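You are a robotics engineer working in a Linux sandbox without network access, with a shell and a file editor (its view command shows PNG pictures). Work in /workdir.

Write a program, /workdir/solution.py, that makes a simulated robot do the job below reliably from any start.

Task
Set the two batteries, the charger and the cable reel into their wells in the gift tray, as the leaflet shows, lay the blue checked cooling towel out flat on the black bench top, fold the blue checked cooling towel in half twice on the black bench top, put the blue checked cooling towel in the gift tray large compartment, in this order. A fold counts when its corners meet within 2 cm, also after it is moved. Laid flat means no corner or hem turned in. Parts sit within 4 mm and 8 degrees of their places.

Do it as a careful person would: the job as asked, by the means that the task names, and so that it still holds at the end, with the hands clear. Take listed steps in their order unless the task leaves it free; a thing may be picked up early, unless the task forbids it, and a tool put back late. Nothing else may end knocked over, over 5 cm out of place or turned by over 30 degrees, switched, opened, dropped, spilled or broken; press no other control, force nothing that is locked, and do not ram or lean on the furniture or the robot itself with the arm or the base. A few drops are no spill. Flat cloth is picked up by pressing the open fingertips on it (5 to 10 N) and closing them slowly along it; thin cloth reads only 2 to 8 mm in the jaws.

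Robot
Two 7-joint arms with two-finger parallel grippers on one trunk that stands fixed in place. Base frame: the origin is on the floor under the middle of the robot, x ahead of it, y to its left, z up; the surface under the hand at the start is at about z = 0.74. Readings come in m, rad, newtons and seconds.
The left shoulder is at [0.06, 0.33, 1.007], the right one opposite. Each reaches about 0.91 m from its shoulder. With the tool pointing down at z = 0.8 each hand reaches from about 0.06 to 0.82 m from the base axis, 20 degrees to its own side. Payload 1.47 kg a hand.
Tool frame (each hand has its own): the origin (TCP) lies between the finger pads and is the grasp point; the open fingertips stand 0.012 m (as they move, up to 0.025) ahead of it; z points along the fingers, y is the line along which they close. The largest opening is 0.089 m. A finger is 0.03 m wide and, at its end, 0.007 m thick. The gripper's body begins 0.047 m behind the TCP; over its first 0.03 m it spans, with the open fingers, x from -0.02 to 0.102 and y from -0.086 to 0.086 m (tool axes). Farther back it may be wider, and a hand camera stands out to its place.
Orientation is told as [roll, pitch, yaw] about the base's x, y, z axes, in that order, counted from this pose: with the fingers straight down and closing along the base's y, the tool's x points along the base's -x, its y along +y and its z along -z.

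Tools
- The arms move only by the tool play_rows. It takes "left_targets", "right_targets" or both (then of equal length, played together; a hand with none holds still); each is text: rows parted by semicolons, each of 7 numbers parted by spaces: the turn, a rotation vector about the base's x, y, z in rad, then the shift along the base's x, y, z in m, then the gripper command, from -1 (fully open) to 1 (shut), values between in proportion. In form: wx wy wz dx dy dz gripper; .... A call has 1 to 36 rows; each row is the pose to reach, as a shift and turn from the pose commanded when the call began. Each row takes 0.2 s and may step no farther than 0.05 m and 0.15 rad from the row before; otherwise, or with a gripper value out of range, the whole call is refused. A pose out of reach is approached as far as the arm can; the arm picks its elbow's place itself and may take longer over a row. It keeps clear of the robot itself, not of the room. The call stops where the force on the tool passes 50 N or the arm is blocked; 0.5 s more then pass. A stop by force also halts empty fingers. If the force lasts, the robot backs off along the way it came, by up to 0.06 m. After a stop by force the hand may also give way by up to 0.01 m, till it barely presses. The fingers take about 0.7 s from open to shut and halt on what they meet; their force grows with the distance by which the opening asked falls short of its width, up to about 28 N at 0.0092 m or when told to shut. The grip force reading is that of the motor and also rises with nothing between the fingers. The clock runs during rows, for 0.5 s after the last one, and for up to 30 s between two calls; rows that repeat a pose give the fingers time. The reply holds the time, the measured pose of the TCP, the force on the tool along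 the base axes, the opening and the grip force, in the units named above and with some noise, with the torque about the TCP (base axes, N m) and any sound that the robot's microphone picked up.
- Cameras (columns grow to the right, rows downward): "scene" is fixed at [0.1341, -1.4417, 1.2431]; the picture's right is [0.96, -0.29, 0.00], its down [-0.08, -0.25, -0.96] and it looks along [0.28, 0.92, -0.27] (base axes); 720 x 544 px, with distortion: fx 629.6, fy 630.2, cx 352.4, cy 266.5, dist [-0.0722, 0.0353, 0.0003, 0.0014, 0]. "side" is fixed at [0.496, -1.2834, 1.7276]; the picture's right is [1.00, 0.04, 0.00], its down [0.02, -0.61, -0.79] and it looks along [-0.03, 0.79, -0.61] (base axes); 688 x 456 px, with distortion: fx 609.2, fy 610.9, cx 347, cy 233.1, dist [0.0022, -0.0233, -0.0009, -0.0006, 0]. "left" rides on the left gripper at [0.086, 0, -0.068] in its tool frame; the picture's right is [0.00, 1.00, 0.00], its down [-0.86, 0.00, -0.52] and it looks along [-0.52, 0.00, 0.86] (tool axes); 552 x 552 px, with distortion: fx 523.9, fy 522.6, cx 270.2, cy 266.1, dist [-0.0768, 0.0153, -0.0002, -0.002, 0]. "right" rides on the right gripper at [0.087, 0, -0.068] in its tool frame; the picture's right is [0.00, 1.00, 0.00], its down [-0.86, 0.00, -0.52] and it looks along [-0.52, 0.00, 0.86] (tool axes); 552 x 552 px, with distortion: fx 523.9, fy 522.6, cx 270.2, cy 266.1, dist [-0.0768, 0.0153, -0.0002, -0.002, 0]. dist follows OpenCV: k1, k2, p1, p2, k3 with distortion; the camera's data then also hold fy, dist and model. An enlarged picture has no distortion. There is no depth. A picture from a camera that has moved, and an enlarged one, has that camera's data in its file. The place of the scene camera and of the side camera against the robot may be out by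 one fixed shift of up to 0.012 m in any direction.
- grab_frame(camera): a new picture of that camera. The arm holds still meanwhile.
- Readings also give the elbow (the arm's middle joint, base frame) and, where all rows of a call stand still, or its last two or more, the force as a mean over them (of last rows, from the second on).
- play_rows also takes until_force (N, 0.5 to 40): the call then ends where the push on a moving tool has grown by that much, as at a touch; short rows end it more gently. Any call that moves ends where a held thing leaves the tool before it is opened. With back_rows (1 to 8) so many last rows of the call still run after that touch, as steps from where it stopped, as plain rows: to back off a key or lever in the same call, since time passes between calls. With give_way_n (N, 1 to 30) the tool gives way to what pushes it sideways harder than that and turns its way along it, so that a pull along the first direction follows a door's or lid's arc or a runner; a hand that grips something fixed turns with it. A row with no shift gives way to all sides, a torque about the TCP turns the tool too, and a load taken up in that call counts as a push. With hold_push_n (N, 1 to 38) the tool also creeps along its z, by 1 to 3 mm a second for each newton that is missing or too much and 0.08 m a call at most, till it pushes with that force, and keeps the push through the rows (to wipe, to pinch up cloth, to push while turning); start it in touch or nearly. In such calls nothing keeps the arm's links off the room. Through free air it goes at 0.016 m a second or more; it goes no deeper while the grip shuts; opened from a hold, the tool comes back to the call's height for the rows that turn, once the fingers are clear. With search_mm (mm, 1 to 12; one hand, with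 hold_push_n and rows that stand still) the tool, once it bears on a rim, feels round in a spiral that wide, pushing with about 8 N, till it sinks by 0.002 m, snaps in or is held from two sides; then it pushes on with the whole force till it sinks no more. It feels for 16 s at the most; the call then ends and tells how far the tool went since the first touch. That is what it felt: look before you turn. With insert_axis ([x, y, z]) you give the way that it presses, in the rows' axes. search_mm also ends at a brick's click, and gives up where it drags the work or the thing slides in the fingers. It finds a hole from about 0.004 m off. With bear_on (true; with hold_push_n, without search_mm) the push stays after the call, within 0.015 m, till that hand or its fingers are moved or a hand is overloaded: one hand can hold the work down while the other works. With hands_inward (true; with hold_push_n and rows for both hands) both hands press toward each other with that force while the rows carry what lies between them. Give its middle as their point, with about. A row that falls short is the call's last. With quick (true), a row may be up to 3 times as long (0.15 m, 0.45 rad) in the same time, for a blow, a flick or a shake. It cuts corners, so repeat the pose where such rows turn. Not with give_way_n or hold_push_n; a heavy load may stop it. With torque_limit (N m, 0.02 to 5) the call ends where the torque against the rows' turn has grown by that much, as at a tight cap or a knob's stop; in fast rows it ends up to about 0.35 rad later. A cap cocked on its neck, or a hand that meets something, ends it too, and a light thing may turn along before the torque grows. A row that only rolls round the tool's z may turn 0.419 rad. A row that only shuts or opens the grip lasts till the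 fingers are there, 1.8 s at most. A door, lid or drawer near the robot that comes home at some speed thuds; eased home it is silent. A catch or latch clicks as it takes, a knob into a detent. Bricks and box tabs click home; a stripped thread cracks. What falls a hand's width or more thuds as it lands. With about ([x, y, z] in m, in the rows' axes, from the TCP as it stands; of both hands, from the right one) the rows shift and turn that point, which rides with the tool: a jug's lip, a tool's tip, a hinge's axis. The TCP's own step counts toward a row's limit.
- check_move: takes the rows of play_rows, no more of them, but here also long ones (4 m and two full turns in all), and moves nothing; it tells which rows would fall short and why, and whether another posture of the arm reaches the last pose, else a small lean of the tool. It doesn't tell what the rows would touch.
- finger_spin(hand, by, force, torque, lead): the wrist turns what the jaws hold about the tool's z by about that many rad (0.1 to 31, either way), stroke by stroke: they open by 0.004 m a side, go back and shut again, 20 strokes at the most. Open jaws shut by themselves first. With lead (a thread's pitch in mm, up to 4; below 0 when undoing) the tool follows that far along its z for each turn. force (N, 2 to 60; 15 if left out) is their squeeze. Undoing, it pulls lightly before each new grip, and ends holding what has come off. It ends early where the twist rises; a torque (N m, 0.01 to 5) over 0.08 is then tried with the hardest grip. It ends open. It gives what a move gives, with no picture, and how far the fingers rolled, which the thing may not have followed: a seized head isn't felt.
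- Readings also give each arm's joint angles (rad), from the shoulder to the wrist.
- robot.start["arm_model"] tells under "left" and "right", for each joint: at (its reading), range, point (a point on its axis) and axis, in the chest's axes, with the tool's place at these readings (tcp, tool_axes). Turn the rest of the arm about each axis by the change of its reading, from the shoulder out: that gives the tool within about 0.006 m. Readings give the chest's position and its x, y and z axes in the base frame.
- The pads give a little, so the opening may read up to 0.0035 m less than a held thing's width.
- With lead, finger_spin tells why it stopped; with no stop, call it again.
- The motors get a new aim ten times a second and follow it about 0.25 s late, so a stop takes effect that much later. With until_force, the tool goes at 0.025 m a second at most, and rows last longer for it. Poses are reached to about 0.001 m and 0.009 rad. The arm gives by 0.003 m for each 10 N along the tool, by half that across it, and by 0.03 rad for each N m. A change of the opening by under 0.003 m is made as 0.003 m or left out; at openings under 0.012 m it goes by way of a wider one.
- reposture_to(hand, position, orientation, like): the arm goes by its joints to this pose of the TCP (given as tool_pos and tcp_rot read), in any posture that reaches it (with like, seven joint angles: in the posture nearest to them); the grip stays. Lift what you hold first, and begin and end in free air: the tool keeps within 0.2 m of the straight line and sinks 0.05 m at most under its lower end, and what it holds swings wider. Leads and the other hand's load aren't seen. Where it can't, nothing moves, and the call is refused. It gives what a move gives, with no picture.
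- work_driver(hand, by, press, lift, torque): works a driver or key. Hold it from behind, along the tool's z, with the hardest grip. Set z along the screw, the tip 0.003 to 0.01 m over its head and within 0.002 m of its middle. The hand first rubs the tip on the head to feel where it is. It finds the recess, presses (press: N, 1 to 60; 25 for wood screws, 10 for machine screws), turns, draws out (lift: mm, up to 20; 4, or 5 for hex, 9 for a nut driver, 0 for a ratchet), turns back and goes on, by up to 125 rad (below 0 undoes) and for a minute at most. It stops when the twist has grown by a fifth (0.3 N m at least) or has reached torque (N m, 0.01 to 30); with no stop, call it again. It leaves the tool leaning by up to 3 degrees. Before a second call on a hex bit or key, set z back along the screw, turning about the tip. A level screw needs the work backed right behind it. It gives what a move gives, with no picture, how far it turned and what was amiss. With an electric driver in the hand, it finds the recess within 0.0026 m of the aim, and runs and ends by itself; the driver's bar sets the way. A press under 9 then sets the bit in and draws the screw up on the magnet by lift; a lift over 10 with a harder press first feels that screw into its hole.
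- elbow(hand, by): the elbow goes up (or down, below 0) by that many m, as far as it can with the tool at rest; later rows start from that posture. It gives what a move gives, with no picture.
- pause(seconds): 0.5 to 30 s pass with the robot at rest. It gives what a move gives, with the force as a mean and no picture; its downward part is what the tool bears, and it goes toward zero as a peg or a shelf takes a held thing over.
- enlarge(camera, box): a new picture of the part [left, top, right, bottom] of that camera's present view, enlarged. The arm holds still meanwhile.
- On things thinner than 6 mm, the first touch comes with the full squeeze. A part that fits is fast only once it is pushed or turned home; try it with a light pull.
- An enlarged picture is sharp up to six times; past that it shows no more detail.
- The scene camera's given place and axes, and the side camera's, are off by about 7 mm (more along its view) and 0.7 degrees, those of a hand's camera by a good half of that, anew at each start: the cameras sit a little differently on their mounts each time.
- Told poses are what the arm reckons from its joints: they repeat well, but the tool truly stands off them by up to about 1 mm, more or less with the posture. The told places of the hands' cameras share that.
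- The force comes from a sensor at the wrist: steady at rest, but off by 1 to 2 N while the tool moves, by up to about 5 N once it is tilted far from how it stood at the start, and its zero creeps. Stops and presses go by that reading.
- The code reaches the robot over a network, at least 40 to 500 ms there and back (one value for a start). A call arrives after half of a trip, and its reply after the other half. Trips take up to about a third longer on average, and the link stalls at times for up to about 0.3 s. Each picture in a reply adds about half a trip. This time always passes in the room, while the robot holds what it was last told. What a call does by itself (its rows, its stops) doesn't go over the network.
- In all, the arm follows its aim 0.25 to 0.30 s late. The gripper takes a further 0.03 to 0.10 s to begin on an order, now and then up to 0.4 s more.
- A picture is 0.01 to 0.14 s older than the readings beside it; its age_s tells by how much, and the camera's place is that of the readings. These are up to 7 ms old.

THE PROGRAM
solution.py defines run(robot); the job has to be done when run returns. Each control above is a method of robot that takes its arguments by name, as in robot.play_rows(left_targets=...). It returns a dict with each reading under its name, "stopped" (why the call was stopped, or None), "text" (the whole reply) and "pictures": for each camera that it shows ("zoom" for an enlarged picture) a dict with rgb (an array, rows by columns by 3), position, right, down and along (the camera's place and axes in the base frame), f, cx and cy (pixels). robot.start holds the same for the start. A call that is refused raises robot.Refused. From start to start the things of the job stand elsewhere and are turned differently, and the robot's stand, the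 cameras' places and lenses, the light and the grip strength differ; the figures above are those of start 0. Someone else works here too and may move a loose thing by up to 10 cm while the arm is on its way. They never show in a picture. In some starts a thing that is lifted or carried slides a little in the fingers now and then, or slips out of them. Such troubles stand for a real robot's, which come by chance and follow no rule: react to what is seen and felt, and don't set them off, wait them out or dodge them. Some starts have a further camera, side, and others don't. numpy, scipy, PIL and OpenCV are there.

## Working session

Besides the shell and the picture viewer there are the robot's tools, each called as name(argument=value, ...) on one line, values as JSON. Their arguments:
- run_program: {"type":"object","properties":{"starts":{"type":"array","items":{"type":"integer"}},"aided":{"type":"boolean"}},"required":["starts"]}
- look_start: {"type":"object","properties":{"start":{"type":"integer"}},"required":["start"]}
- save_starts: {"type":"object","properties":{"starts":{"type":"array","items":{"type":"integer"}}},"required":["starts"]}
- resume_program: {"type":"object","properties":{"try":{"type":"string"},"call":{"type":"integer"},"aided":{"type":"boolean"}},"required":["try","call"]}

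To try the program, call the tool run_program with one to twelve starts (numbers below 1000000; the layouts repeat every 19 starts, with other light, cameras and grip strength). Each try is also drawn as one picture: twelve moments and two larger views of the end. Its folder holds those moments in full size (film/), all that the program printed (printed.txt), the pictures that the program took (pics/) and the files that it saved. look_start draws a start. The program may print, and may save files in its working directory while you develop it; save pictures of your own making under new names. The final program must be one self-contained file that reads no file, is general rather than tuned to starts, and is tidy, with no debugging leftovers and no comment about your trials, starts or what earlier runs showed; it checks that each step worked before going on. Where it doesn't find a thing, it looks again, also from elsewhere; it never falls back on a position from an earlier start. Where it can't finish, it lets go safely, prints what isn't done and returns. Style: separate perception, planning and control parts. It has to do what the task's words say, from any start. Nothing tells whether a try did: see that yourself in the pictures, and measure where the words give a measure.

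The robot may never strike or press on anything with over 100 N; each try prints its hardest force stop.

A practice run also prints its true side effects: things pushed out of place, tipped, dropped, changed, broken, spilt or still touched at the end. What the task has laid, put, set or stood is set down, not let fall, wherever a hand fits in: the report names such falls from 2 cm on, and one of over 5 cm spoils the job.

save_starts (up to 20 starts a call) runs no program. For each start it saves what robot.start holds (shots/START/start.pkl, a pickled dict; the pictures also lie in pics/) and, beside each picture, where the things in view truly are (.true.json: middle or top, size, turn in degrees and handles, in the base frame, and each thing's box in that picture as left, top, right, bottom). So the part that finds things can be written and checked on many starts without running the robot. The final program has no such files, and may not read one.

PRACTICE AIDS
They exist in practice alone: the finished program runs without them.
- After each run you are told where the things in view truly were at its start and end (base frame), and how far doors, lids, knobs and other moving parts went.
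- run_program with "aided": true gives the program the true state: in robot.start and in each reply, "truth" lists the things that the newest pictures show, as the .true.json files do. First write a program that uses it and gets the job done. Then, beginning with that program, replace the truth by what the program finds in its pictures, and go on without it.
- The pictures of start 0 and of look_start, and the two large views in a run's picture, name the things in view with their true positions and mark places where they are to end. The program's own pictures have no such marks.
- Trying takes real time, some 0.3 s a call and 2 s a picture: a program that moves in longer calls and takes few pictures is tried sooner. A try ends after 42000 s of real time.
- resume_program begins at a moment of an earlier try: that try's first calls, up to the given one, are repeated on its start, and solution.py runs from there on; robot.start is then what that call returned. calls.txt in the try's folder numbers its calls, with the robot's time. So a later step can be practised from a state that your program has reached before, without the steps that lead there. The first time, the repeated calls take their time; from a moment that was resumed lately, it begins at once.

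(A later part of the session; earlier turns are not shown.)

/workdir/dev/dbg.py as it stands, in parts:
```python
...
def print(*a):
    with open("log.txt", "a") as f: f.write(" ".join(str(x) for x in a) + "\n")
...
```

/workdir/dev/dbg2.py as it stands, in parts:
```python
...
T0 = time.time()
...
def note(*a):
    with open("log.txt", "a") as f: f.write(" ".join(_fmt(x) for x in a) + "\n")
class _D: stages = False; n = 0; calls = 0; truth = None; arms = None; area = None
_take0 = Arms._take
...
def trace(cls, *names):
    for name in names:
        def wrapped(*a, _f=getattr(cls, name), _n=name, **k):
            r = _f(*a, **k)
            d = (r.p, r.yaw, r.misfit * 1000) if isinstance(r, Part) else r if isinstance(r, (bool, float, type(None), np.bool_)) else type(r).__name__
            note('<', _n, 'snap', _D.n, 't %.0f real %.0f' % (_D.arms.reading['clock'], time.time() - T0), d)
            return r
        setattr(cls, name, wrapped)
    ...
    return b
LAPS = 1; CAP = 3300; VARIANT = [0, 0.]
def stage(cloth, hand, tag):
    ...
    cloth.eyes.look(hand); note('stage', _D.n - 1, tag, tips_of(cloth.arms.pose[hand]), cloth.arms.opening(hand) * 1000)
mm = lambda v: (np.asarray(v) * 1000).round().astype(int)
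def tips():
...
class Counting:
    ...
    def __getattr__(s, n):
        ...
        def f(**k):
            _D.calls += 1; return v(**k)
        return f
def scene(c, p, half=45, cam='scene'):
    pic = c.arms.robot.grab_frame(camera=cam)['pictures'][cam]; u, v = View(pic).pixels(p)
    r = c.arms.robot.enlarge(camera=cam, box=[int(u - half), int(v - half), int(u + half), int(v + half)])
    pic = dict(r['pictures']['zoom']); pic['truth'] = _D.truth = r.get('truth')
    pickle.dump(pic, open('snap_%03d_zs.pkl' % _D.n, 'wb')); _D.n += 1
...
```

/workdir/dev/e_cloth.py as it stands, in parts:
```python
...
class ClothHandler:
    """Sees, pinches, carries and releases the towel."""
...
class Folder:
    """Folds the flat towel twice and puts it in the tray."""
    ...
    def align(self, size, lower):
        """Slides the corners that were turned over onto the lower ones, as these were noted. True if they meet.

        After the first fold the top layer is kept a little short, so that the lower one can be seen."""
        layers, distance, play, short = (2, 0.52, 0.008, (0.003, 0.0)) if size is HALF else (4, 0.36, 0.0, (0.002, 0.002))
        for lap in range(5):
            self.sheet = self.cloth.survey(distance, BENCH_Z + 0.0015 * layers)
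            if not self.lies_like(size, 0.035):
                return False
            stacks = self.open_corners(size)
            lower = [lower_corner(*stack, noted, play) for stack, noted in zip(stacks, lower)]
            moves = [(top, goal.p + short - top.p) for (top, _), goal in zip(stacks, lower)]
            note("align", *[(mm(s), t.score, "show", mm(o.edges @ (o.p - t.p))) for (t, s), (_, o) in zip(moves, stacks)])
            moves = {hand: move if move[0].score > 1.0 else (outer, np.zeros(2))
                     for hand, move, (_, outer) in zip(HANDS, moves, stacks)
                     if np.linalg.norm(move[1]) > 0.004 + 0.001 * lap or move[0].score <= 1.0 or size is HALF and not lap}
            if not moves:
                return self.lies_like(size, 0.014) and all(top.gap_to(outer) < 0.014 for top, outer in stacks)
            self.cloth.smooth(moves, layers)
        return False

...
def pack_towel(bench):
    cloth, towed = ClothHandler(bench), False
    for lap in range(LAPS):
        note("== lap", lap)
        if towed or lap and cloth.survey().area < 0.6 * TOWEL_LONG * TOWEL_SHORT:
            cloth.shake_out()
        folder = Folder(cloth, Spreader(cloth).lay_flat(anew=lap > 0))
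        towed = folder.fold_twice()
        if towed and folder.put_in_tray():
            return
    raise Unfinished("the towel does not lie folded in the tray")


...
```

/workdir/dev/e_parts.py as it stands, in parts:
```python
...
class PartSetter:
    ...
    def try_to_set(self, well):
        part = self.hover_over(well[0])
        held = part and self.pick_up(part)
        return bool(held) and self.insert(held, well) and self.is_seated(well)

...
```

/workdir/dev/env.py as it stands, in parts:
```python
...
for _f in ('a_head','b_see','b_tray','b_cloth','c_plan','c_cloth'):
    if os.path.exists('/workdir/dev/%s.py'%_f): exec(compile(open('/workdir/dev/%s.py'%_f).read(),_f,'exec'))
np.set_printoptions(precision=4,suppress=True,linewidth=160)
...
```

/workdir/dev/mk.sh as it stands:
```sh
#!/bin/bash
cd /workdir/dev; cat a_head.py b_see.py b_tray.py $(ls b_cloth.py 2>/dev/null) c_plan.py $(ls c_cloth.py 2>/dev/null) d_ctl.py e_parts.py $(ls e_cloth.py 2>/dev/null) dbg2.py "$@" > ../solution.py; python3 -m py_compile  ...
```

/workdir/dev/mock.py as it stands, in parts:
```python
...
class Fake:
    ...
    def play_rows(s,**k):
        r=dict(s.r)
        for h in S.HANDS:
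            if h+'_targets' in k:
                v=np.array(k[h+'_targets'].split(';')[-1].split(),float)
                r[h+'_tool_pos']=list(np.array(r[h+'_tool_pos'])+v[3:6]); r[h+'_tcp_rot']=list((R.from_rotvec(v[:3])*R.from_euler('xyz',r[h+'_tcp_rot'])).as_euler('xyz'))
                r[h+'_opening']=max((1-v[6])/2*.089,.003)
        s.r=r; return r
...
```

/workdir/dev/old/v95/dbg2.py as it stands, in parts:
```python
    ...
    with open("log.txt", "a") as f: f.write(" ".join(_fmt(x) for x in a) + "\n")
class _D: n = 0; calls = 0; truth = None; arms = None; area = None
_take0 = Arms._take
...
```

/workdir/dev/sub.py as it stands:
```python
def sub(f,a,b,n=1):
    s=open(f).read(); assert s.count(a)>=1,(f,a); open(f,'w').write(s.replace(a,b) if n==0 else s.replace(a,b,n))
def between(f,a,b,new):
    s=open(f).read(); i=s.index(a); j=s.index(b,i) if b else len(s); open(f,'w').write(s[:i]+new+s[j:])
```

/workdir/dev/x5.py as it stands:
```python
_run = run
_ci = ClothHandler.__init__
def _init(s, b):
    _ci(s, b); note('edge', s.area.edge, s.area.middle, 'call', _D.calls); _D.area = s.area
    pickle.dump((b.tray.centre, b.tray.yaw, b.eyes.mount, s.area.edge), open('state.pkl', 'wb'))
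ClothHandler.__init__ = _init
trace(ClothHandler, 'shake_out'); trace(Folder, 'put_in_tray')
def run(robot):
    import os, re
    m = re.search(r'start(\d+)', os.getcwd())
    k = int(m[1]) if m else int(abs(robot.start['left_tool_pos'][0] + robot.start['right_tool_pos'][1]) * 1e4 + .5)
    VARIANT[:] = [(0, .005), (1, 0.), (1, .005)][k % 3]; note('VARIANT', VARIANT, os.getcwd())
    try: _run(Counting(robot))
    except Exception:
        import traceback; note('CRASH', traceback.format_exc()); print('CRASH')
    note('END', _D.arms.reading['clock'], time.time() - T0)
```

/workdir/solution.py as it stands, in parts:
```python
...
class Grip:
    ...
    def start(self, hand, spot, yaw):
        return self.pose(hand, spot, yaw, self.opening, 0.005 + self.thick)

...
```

```bash
cd /workdir/dev; cat b_see.py b_tray.py
```

```text
# ---------------------------------------------------------------- perception: cameras

class View:
    """A picture and its camera. `mount` corrects the camera's place (shift, turn) on its hand."""

    def __init__(self, picture, mount=(0.0,) * 6):
        self.picture = picture
        told = np.column_stack([picture["right"], picture["down"], picture["along"]])
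        self.centre = picture["position"] + told @ mount[:3]
        self.axes = told @ Rotation.from_rotvec(mount[3:]).as_matrix()
        self.focal = np.array([picture["f"], picture.get("fy", picture["f"])])
        self.middle = np.array([picture["cx"], picture["cy"]])
        self.lens = np.array(picture.get("dist", np.zeros(5)), float)
        self.size = np.array(picture["rgb"].shape[1::-1])

    def rgb(self):
        """The picture without its colour cast, judged by its dull pixels."""
        rgb = self.picture["rgb"].astype(np.float32)
        sample = cv2.blur(rgb, (5, 5))[::4, ::4].reshape(-1, 3) + 1
        shares = sample / sample.mean(axis=1, keepdims=True)
        dull = (np.ptp(shares, axis=1) < 0.3) & (sample.min(axis=1) > 12) & (sample.max(axis=1) < 240)
        return rgb / np.median(shares[dull], axis=0) if dull.sum() > 200 else rgb

    def slopes(self, points):
        local = (np.asarray(points, float) - self.centre) @ self.axes
        return local[..., :2] / np.maximum(local[..., 2:], 1e-3)

    def pixels(self, points):
        x, y = np.moveaxis(np.clip(self.slopes(points), -1.2, 1.2), -1, 0)
        k1, k2, p1, p2, k3 = self.lens
        r2 = x * x + y * y
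        radial = 1 + r2 * (k1 + r2 * (k2 + r2 * k3))
        bent = np.stack([x * radial + 2 * p1 * x * y + p2 * (r2 + 2 * x * x),
                         y * radial + 2 * p2 * x * y + p1 * (r2 + 2 * y * y)], axis=-1)
        return self.middle + self.focal * bent

    def slopes_at(self, pixels):
        bent = (np.asarray(pixels, float).reshape(-1, 1, 2) - self.middle) / self.focal
        return cv2.undistortPoints(bent, np.eye(3), self.lens).reshape(-1, 2)

    def on_level(self, pixels, z):
        """Where the rays of these pixels meet the level plane at height z."""
        slopes = self.slopes_at(pixels)
        rays = np.column_stack([slopes, np.ones(len(slopes))]) @ self.axes.T
        return self.centre[:2] + rays[:, :2] * (z - self.centre[2]) / np.minimum(rays[:, 2:], -1e-3)

    def shows(self, points, margin=3):
        """Which points lie in the picture, clear of its border and of the open fingers."""
        pixels, slopes = self.pixels(points), self.slopes(points)
        inside = np.all((pixels >= margin) & (pixels <= self.size - 1 - margin), axis=-1)
        return inside & ~((slopes[..., 1] > 0.15) & (np.abs(slopes[..., 0]) > 0.33))

    def sample(self, points, image=None):
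        """The colours (or the values of `image`) seen at a two-dimensional array of points."""
        at = self.pixels(points).astype(np.float32)
        return cv2.remap(self.rgb if image is None else image, at[..., 0], at[..., 1], cv2.INTER_LINEAR)


# ---------------------------------------------------------------- perception: rigid parts

def rounded_cylinder(radius, length, edge):
    """Points on the rims of a cylinder that stands along z."""
    around = np.linspace(0, 2 * math.pi, 48, endpoint=False)
    return np.array([[*heading(a) * (radius - edge * (1 - math.cos(b))),
                      end * (length / 2 - edge * (1 - math.sin(b)))]
                     for a in around for b in (0.0, 0.8, 1.57) for end in (-1, 1)])


def rounded_box(size, edge):
    ball = np.array([unit(v) for v in itertools.product((0, 1, 2), repeat=3) if any(v)])
    corner = np.array(size) / 2 - edge + edge * ball
    return np.concatenate([corner * signs for signs in itertools.product((-1, 1), repeat=3)])


@dataclass(eq=False)
class Kind:
    """A kind of part, with points on its surface and the mix of red, green and blue that shows it up.

    Its x axis is its length and points to its marked end: a battery's plus pole, the charger's port."""
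    name: str
    length: float
    width: float
    height: float
    hull: np.ndarray
    colour: tuple


BATTERY = Kind("battery", 0.065, 0.018, 0.018, rounded_cylinder(0.009, 0.065, 0.001)[:, ::-1], (-1, 0, 1))
CHARGER = Kind("charger", 0.052, 0.036, 0.022, rounded_box((0.052, 0.036, 0.022), 0.003), (0.4, 0.4, 0.2))
REEL = Kind("cable reel", 0.046, 0.046, 0.018, rounded_cylinder(0.023, 0.018, 0.0003), (1, -1, 0))
COMPASS = np.array([heading(a) for a in np.linspace(0, 2 * math.pi, 40, endpoint=False)])


@dataclass(eq=False)
class Part:
    """A part as seen. `outline` is its extent in the picture toward each point of the COMPASS."""
    kind: Kind
    p: np.ndarray
    yaw: float
    outline: np.ndarray = None
    misfit: float = 0.0

    def points(self, local):
        return self.p + np.asarray(local) @ Rotation.from_rotvec(self.yaw * UP).as_matrix().T

    def gap_to(self, other):
        return np.linalg.norm((self.p - other.p)[:2])

    def nudged(self, x, y, turn):
        return replace(self, p=self.p + [x, y, 0.0], yaw=self.yaw + turn)

    def outline_errors(self, view, swell):
        """How far, in pixels, the seen outline stands out from the expected one all around."""
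        extents = view.slopes(self.points(self.kind.hull)) @ COMPASS.T
        seen, most = self.outline - swell / view.focal[0], extents.max(axis=0)
        if self.kind is CHARGER:  # a shaded side may be as dark as the bench
            least = extents[self.kind.hull[:, 2] > self.kind.height / 2 - 0.0031].max(axis=0)
            return (seen - np.clip(seen, least, most)) * view.focal[0]
        return (seen - most) * view.focal[0]


def colour_signal(rgb, kind):
    signal = rgb @ np.float32(kind.colour)
    return signal * (np.ptp(rgb, axis=2) < 0.3 * rgb.max(axis=2)) if kind is CHARGER else signal


def has_colour(rgb, kind):
    return colour_signal(rgb, kind) > (0.4 if kind is BATTERY else 0.12) * (rgb @ np.abs(np.float32(kind.colour)) + 40)


def coloured_patches(view, kind, lightest):
    """Outlines (pixels) of the patches that have the colour of this kind of part, or of the `lightest` ones alone."""
    rgb = cv2.GaussianBlur(view.rgb, (0, 0), 0.7)
    signal = colour_signal(rgb, kind)
    if kind is CHARGER:
        dark, light = np.percentile(signal, [35, 99.8])
        levels = [(signal > dark + level * (light - dark), 0.8 if lightest else 0.35)
                  for level in ((0.85,) if lightest else (0.35, 0.55, 0.8))]
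    else:
        levels = [(has_colour(rgb, kind), 0.25)]
    for seeds, share in levels:
        labels, _ = ndimage.label(cv2.morphologyEx(seeds.astype(np.uint8), cv2.MORPH_CLOSE, np.ones((5, 5))))
        for index, box in enumerate(ndimage.find_objects(labels), 1):
            if not 120 < (labels[box] == index).sum() < 60000:
                continue
            pad = 4 + (box[0].stop - box[0].start) // 3
            box = tuple(slice(max(s.start - pad, 0), s.stop + pad) for s in box)
            seed = labels[box] == index
            ground = np.percentile(signal[box][~seed], 60) if kind is CHARGER else 0.0
            level = ground + share * (np.median(signal[box][seed]) - ground)
            fine = cv2.resize(signal[box], None, fx=3, fy=3, interpolation=cv2.INTER_LINEAR) > level
            pieces, _ = ndimage.label(fine)
            own = np.isin(pieces, np.unique(pieces[1::3, 1::3][seed])) & fine
            if own.any():
                hull = cv2.convexHull(cv2.findNonZero(own.astype(np.uint8))).reshape(-1, 2)
                yield (hull - 1) / 3 + [box[1].start, box[0].start]


def fit_part(view, guess, pixels):
    """The pose near the guess in which a part best explains an outline; its misfit is in metres."""
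    guess = replace(guess, outline=(view.slopes_at(pixels) @ COMPASS.T).max(axis=0))
    freedom = np.array([0.05, 0.05, 1.0])

    def errors(v):
        return np.concatenate([guess.nudged(*v[:3] * freedom).outline_errors(view, v[3]), v[:3], [2 * v[3] - 1]])

    fit = least_squares(errors, [0, 0, 0, 0.5], loss="soft_l1", f_scale=0.7, x_scale="jac", max_nfev=40)
    part = guess.nudged(*fit.x[:3] * freedom)
    part.misfit = np.sqrt(np.mean(fit.fun[:-4] ** 2)) * np.linalg.norm(part.p - view.centre) / view.focal[0]
    return part


def find_parts(view, kind, tray, lightest=False):
    """The parts of a kind that lie on the bench, wholly in view."""
    parts = []
    for pixels in coloured_patches(view, kind, lightest):
        z = BENCH_Z + kind.height / 2
        middle, yaw, length, _ = bounding_box(view.on_level(pixels, z))
        p = at_height(middle, z)
        if 0.7 < length / kind.length < 1.6 and not tray.covers(p) and not tray.in_leaflet_zone(p):
            fits = [fit_part(view, Part(kind, p, yaw + extra), pixels)
                    for extra in ((0.0, math.pi / 2) if kind is CHARGER else (0.0,))]
            parts.append(min(fits, key=lambda part: part.misfit))
    parts = sorted((p for p in parts if p.misfit < 0.0009 and view.shows(p.points(kind.hull)).all()),
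                   key=lambda part: part.misfit)
    if kind is CHARGER and not parts and not lightest:  # at the bench's edge it may merge with the floor behind
        return find_parts(view, kind, tray, lightest=True)
    return [part for k, part in enumerate(parts) if all(part.gap_to(better) > 0.015 for better in parts[:k])]


def fit_mount(sightings):
    """A hand camera's mounting error from pictures of one resting part: (mount, misfits in pixels)."""
    first = sightings[0][1]

    def errors(v):
        rows = []
        for picture, seen in sightings:
            part = replace(first, outline=seen.outline).nudged(*v[6:8] / 1000, v[8] / 30)
            errors = part.outline_errors(View(picture, v[:6] * MOUNT_SPREAD), 0.0)
            rows.append(errors - np.clip(errors.mean(), v[9] - 0.4, v[9] + 0.4))
        return np.concatenate([*rows, v[:6], [1e-3 * v[8], 2 * (v[9] - 0.5)]])

    fit = least_squares(errors, np.zeros(10), loss="soft_l1", f_scale=1.0)
    misfits = fit.fun[:-8].reshape(len(sightings), -1)
    return fit.x[:6] * MOUNT_SPREAD, np.sqrt(np.mean(misfits ** 2, axis=1))


def pointed_right_way(view, part):
    """The part with its yaw toward its marked end, as told by the end that faces the camera."""
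    if part.kind is REEL:
        return part
    part = replace(part, yaw=wrap(part.yaw, angle_of(view.centre - part.p), math.pi))
    up, across = np.meshgrid(np.arange(-28, 21) * 0.00025, np.arange(-52, 53) * 0.00025, indexing="ij")
    face = view.sample(part.points(np.dstack([np.full(up.shape, part.kind.length / 2), across, up])))
    off_middle = np.abs(across[0])
    if part.kind is BATTERY:  # the bare metal disc is smaller at the plus pole
        face = face[16:, off_middle < 0.0076]
        blue = (face[..., 2] - face[..., 0]) / (face[..., 2] + face[..., 0] + 10)
        marked = np.percentile((blue < 0.5 * np.percentile(blue, 92)).sum(axis=1), 85) * 0.00025 < 0.0098
    else:  # the port is a dark slot
        light = face.mean(axis=2) + 2
        marked = np.min(light[:, off_middle < 0.004].mean(axis=1) / light[:, off_middle > 0.009].mean(axis=1)) < 0.6
    return part if marked else replace(part, yaw=part.yaw + math.pi)


# ---------------------------------------------------------------- perception: the tray

TRAY_HALF, COMPARTMENT_HALF = np.array([0.125, 0.15]), np.array([0.122, 0.098])
TRAY_FLOOR, TRAY_RIM, WELL_RIM = BENCH_Z + 0.004, BENCH_Z + 0.03, BENCH_Z + 0.015
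DIVIDER_Y, WELLS_Y, COMPARTMENT_Y = -0.0505, -0.0995, 0.049
# The leaflet's order: each part, its well's place in the row, and the way its marked end points.
WELLS = ((BATTERY, -0.094, math.pi / 2), (BATTERY, -0.052, math.pi / 2),
         (CHARGER, 0.008, -math.pi / 2), (REEL, 0.08, math.pi / 2))


def wall_edges(walls):
    """Points on both edges of the walls' light tops, with the level normals toward the top.

    A wall is given by the two ends of its middle line, its top's width and its height."""
    points, normals = [], []
    for a, b, width, z in walls:
        a, b = np.array(a), np.array(b)
        for xy, side in itertools.product(np.linspace(a, b, max(2, round(np.linalg.norm(b - a) / 0.004))), (-1, 1)):
            normals.append(at_height(side * left_of(unit(b - a)), 0.0))
            points.append(at_height(xy, z) - normals[-1] * width / 2)
    return np.array(points), np.array(normals)


def tray_walls():
    x, y = TRAY_HALF - 0.0015
    return ([((at, -0.135), (at, 0.135), 0.003, TRAY_RIM) for at in (-x, x)]
            + [((-0.11, at), (0.11, at), 0.003, TRAY_RIM) for at in (-y, DIVIDER_Y, y)])


def well_walls():
    walls = []
    for (kind, at, _), side, end in itertools.product(WELLS, (-1, 1), (-1, 1)):
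        x, y = kind.width / 2, kind.length / 2
        walls += [((at + side * (x + 0.0027), WELLS_Y + end * 0.016),
                   (at + side * (x + 0.0027), WELLS_Y + end * (y - 0.001)), 0.0012, WELL_RIM),
                  ((at + side * 0.002, WELLS_Y + end * (y + 0.0027)),
                   (at + side * x, WELLS_Y + end * (y + 0.0027)), 0.0012, WELL_RIM)]
    return walls


TRAY_EDGES = wall_edges(tray_walls() + well_walls())


@dataclass
class Tray:
    """Where the tray stands. Its x axis runs along the row of wells, away from the robot."""
    centre: np.ndarray
    yaw: float
    quality: float = 0.0

    def points(self, local):
        return at_height(self.centre, 0.0) + np.asarray(local) @ Rotation.from_rotvec(self.yaw * UP).as_matrix().T

    def local(self, points):
        along = heading(self.yaw)
        return (np.asarray(points)[..., :2] - self.centre) @ np.column_stack([along, left_of(along)])

    def covers(self, points, margin=0.0):
        return np.all(np.abs(self.local(points)) < TRAY_HALF + margin, axis=-1)

    def in_leaflet_zone(self, points):
        """Which points lie in the space behind the tray where the leaflet leans on its stand."""
        x, y = np.moveaxis(self.local(points), -1, 0)
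        height = np.asarray(points)[..., 2] - BENCH_Z
        return (x > 0.135 + 0.5 * height) & (y < 0.38) & (height < 0.3)

    def ground_under(self, points):
        """How high the tray, or else the bench, is where a finger comes down."""
        past_divider = self.local(points)[..., 1] - DIVIDER_Y
        on_wall = ~self.covers(points, -0.003) | (np.abs(past_divider) < 0.0015)
        return np.select([~self.covers(points), on_wall, past_divider < 0], [BENCH_Z, TRAY_RIM, WELL_RIM], TRAY_FLOOR)

    def seat(self, well):
        """A part as it should sit in its well."""
        kind, at, yaw = well
        return Part(kind, self.points([at, WELLS_Y, TRAY_FLOOR + kind.height / 2]), self.yaw + yaw)


def refine_tray(view, tray, reach):
    """The tray's pose, up to `reach` off the given one, that puts its edges on those of the picture."""
    local, normals = TRAY_EDGES
    step = reach / 20
    offsets = np.arange(-44, 45) * step
    probes = tray.points(local[:, None] + offsets[:, None] * normals[:, None])
    seen = view.shows(probes[:, 24:65:20]).all(axis=1)
    if min(np.abs(normals[seen]).sum(axis=0)[:2]) < 8:
        return replace(tray, quality=0.0)
    light = np.log(view.rgb.mean(axis=2) + 25)
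    slope = ndimage.gaussian_filter1d(view.sample(probes[seen], light), max(1.0, 0.0003 / step), axis=1, order=1)
    slope /= np.abs(slope).max(axis=1, keepdims=True) + 0.003
    local, normals = local[seen], normals[seen]
    pivot = local[:, :2].mean(axis=0)
    arms = local[:, :2] - pivot
    levers = np.column_stack([normals[:, :2], (normals[:, 1] * arms[:, 0] - normals[:, 0] * arms[:, 1]) / 0.2])
    best = np.zeros(3)
    for spacing, count in ((2.0, 10), (0.3, 6)):
        trials = best + spacing * np.array(list(itertools.product(range(-count, count + 1), repeat=3)))
        at = np.clip(44 + trials @ levers.T, 0, 87.99)
        low, rows = at.astype(int), np.arange(len(levers))
        scores = (slope[rows, low] * (1 + low - at) + slope[rows, low + 1] * (at - low)).mean(axis=1)
        best = trials[scores.argmax()]
    turn = best[2] * step / 0.2
    shift = best[:2] * step - turn * left_of(pivot)
    return Tray(tray.points(at_height(shift, 0.0))[:2], tray.yaw + turn, float(scores.max()))


def find_tray(view):
    """Searches a picture for the tray's light rim and divider. None if it is not there."""
    cell, half = 0.003, 130
    middle = view.on_level(view.middle, TRAY_RIM)[0]
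    grid = np.stack(np.meshgrid(*[(np.arange(2 * half + 1) - half) * cell] * 2, indexing="ij"), axis=-1) + middle
    grid = np.dstack([grid, np.full(grid.shape[:2], TRAY_RIM)])
    light = cv2.GaussianBlur(view.sample(grid, np.log(cv2.blur(view.rgb.mean(axis=2), (3, 3)) + 25)), (0, 0), 0.7)
    slopes = [np.clip(np.gradient(light, axis=k), -0.08, 0.08) * view.shows(grid, 8) for k in (0, 1)]
    local, normals = wall_edges(tray_walls())
    outer = np.sum(normals[:, :2] * local[:, :2], axis=1) < 0
    local, normals = local[outer], normals[outer]
    best = (0.035 * len(local), None)
    for yaw in np.arange(-0.6, 0.61, 0.025):
        turned = Tray(np.zeros(2), yaw)
        cells = tuple(np.round(turned.points(local)[:, :2] / cell).astype(int).T + 70)
        score = 0.0
        for k in (0, 1):
            kernel = np.zeros((141, 141), np.float32)
            np.add.at(kernel, cells, turned.points(normals)[:, k])
            score = score + cv2.filter2D(slopes[k].astype(np.float32), -1, kernel, borderType=cv2.BORDER_CONSTANT)
        if score.max() > best[0]:
            best = (score.max(), Tray(grid[np.unravel_index(score.argmax(), score.shape)][:2], yaw))
    return best[1] and refine_tray(view, refine_tray(view, best[1], 0.01), 0.005)


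def white_patch(rgb, free):
    """On a plan with cells of 1 mm, the broad patch that is lighter than the tray's floor."""
    light = cv2.morphologyEx(colour_signal(rgb, CHARGER), cv2.MORPH_CLOSE, disc(5)) * free
    light = cv2.morphologyEx(light, cv2.MORPH_OPEN, disc(13))
    floor = cv2.morphologyEx(light, cv2.MORPH_OPEN, disc(55))
    peak = np.unravel_index(np.argmax(light), light.shape)
    ground = cv2.dilate(floor, disc(71))[peak]
    note("white", light[peak], ground, floor.max())
    labels, _ = ndimage.label(light > ground + 0.35 * (light[peak] - ground))
    return (labels == labels[peak]) & (light[peak] > 1.1 * floor.max())


def find_stray(view, kind, tray, seated):
    """The outline from above of a part that lies in the tray or at its wall, tilted or not. None if there is none."""
    local = np.stack(np.meshgrid(np.arange(-210, 150), np.arange(-235, 236), [0]), axis=-1)[:, :, 0] * 0.001
    points = tray.points(local + (TRAY_FLOOR + kind.height) * UP)
    rgb = cv2.GaussianBlur(view.sample(points), (0, 0), 0.8)
    free = view.shows(points).astype(np.uint8)
    for part in (part for part in seated if part.kind is kind):
        hidden = tray.local(view.on_level(view.pixels(part.points(kind.hull * 1.06)), TRAY_FLOOR + kind.height))
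        cv2.fillConvexPoly(free, cv2.convexHull(np.int32(np.round((hidden - local[0, 0, :2]) * 1000))), 0)
    if kind is CHARGER:
        patches = white_patch(rgb, free)
    else:
        patches = cv2.morphologyEx(has_colour(rgb, kind) * free, cv2.MORPH_OPEN, disc(5)) > 0
    for gap in (27, 9, 1):  # a wall may part its picture in two, and another part may lie close by
        labels, count = ndimage.label(cv2.dilate(patches.astype(np.uint8), disc(gap)))
        pieces = [points[patches & (labels == label)][:, :2] for label in range(1, count + 1)]
        pieces = [piece for piece in pieces
                  if 250 < len(piece) < 1.7e6 * kind.length * kind.width and tray.covers(piece, 0.02).any()]
        if pieces:
            break
    return cv2.convexHull(np.float32(max(pieces, key=len))).reshape(-1, 2).astype(float) if pieces else None
```

```bash
cd /workdir/dev; for d in ../runs/09[23456]_start*; do n=$(grep -c "try_to_set.*False" $d/log.txt); m=$(grep -c "try_to_set.*None" $d/log.txt); if [ $((n+m)) -gt 0 ]; then echo -n "$(basename $d | cut -c2-3,10-): "; sed '/^edge/q' $d/log.txt | awk '/^STOP/{printf "STOP(%s) ",($0~/held thing/?"slip":"force")} /^held/{printf "%s ",$2} /^lowered/{printf "lo%.0f ",$2} /^seated/{printf "se%.1f ",$2} /^< try_to_set/{printf "%s| ",$NF} /^stray/{printf "stray%s ",($3=="False"?"0":"1")} /^taken/{printf "TAKEN "} /^dragged/{printf "DRAG "} END{print ""}' | cut -c1-260; fi; done; ls -d ../runs/09[23456]_start* | wc -l; cat x10.py
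```

```text
9234: bat lo-0 se0.1 True| bat lo0 se0.6 True| cha lo4 cha lo5 cha lo8 False| stray0 STOP(slip) cha False| stray1 stray1 TAKEN cha lo4 cha lo5 cha lo5 cha lo0 se-0.1 True| stray0 cab lo0 se-0.0 True| se0.5 se0.4 se-0.1 se-0.0 
9451: bat lo-0 se0.1 True| bat lo0 se0.4 True| cha lo1 se-0.1 True| STOP(slip) False| stray0 cab lo-0 se-0.3 True| se0.1 se0.2 se-0.3 se-0.1 
9452: bat lo1 se-0.2 True| bat lo-0 se-0.3 True| False| stray0 False| stray0 False| stray0 False| stray0 False| stray0 False| stray0 False| stray0 False| stray0 False| stray0 False| 
9453: bat lo-0 se0.2 True| bat lo-0 se0.1 True| cha lo-0 se-0.1 True| STOP(slip) cab False| stray1 stray1 TAKEN cab lo-0 se-0.0 True| se0.3 se0.2 se-0.0 se-0.1 
9454: bat lo-0 se0.2 True| bat lo-1 se0.3 True| STOP(slip) cha False| stray1 stray1 se-0.0 stray0 cab lo-0 se-0.2 True| se0.2 se0.2 se-0.1 se-0.1 
9457: bat lo-0 se0.5 True| bat lo0 se0.7 True| cha lo6 cha lo6 cha lo5 cha lo4 cha lo5 False| stray0 cha lo4 cha lo4 cha lo5 cha lo-0 se0.2 True| stray0 cab lo1 se0.1 True| se0.3 se0.2 se0.1 se0.1 
9572: bat lo-1 se0.3 True| bat lo-0 se0.3 True| cha lo0 se-0.0 True| cab STOP(slip) lo8 False| stray1 stray1 se-0.4 se0.1 se0.1 se-0.2 se-0.6 
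9573: bat lo0 se-0.0 True| bat lo-0 se-0.0 True| cha lo-1 se-0.3 True| STOP(slip) cab False| stray1 stray1 TAKEN cab lo0 se-0.5 True| se0.1 se-0.1 se-0.3 se-0.3 
9684: bat lo-0 se1.3 True| bat lo-0 se0.8 True| STOP(slip) cha False| stray1 stray1 TAKEN STOP(slip) cha False| stray1 stray1 TAKEN STOP(slip) cha False| stray1 stray1 TAKEN cha lo12 False| stray1 stray1 se0.8 stray0 STOP(slip) cab False| stray1 stray1 TAKEN cab lo-
9690: bat lo-0 se-0.3 True| bat lo0 se-0.2 True| STOP(slip) cha False| stray1 stray1 TAKEN cha lo7 cha lo1 se0.1 True| stray0 cab lo-1 se-1.1 True| se-0.6 se-0.4 se-0.8 se-1.1 
54
import random
def run(robot):
    b = Bench(Counting(robot)); ps = PartSetter(b)
    rng = random.Random(int(robot.start['left_tool_pos'][0] * 1e5) + SEED)
    ins0 = PartSetter.insert; todo = {id(w): 1 for w in WELLS}
    def insert(s, held, well):
        a, h = s.arms, s.hand
        if todo[id(well)] <= 0: return ins0(s, held, well)
        todo[id(well)] -= 1
        at = a.pose[h]; goal = pose_to_set(h, at, held, b.tray.seat(well)).at_z(at.p[2])
        way = (at.p - goal.p); d = min(np.linalg.norm(way), rng.choice([0.015, 0.04, 0.06, 0.1, 0.17]) * rng.uniform(0.6, 1.2))
        a.travel({h: at.toward(goal, 1 - d / np.linalg.norm(way))}, clear=at.p[2])
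        a.move({h: a.pose[h].but(opening=held.kind.width + 0.008)}, jaw=0.1, settle=2)
        s.eyes.look(h); note('DROPPED', held.kind.name, _D.n - 1, b.tray.local(a.pose[h].p), true_part(held.kind, 0))
        s.let_go(); return False
    PartSetter.insert = insert
    try:
        b.get_to_know(); ps.set_all(); note('DONE')
    except Unfinished as e: note('END', repr(e))
    b.look_at('right', b.tray.centre, 0.4)
SEED = 0
```

```bash
cd /workdir/dev; cat > /tmp/p.py <<'E'
from sub import *
f='dbg2.py'
between(f,'LAPS = 1; CAP','mm = lambda','CAP = 11000\n')
sub(f,'class _D: stages = False; n = 0;','class _D: n = 0;')
sub(f,'''            _D.calls += 1; return v(**k)''','''            _D.calls += 1
            try: r = v(**k)
            except s._r.Refused as e:
                pickle.dump((n, k, None), open('record.pkl', 'ab')); note('REFUSED', n, str(e)[:100]); raise
            pickle.dump((n, k, {a: b for a, b in r.items() if a not in ('pictures', 'truth', 'text')}), open('record.pkl', 'ab'))
            return r''')
f='e_cloth.py'
sub(f,'for lap in range(LAPS):','for lap in range(5):')
open('x5.py','w').write('''_run = run
_ci = ClothHandler.__init__
def _init(s, b):
    _ci(s, b); note('edge', s.area.edge, s.area.middle, 'call', _D.calls); _D.area = s.area
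    pickle.dump((b.tray.centre, b.tray.yaw, b.eyes.mount, s.area.edge), open('state.pkl', 'wb'))
ClothHandler.__init__ = _init
trace(ClothHandler, 'shake_out'); trace(Folder, 'put_in_tray', 'fold_twice')
FORCE = True
def force(name):
    f = getattr(Folder, name); n = [0]
    def g(s):
        r = f(s); n[0] += 1
        if n[0] == 1 and not _D.again: note('FORCED', name, r); return False
        return r
    setattr(Folder, name, g)
_D.again = False
_so = ClothHandler.shake_out
def _shake(s):
    _D.again = _D.again or _D.folded; return _so(s)
ClothHandler.shake_out = _shake
_D.folded = False
_fi = Folder.__init__
def _finit(s, *a):
    _D.again = _D.folded; _D.folded = True; _fi(s, *a)
Folder.__init__ = _finit
def run(robot):
    import os, re
    m = re.search(r'start(\\d+)', os.getcwd())
    if FORCE: force('put_in_tray' if not m or int(m[1]) % 3 else 'fold_twice')
    pickle.dump({a: b for a, b in robot.start.items() if a not in ('pictures', 'truth', 'text')}, open('record.pkl', 'wb'))
    try: _run(Counting(robot))
    except Exception:
        import traceback; note('CRASH', traceback.format_exc()); print('CRASH')
    note('END', _D.arms.reading['clock'], time.time() - T0)
''')
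E
PYTHONPATH=. python3 /tmp/p.py; grep -h VARIANT ../runs/096_start79/log.txt
cat > mkf.py <<'E'
"""mkf.py [OUT]: the final file = dev parts without their debug statements"""
import re, sys
s = ''.join(open('/workdir/dev/%s.py' % f).read() for f in 'a_head b_see b_tray b_cloth c_plan c_cloth d_ctl e_parts e_cloth'.split())
s = re.sub(r'\n +(note|check_held)\(.*', '', s)
assert not re.search(r'\b(note|_D|mm|towel_truth|true_part|peek|stage)\(|_D\.', s)
open(sys.argv[1] if len(sys.argv) > 1 else '/workdir/solution.py', 'w').write(s)
E
python3 mkf.py /tmp/final.py; python3 lint.py /tmp/final.py | grep -v -E "unused local|self.hand|SPACING"; awk 'length>125' /tmp/final.py | wc -l; ./mk.sh x5.py; timeout 500 python3 mock.py 2>&1 | cut -c1-150 | head -5
```

```text
VARIANT (1 0.000) /workdir/runs/096_start79
lines 2236 longest 136
10
flat True
half True
quarter False
tray True
edge 0.314 0.030 call 0
```

```bash
cd /workdir/dev; sed -i 's/\*.089,.003)/*.089,.005)/' mock.py; timeout 500 python3 mock.py 2>&1 | cut -c1-150 | head -4
```

```text
flat True
half True
quarter False
tray True
```

```bash
grep -E "^feel|^lifted|left behind" /tmp/mock/log.txt; ls -la /tmp/mock/*.pkl | wc -l; grep -n "FORCE = \|^CAP" /workdir/solution.py
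```

```text
lifted 5.000
feel [7.003 7.003 7.003]
31
2329:CAP = 11000
2397:FORCE = True
```

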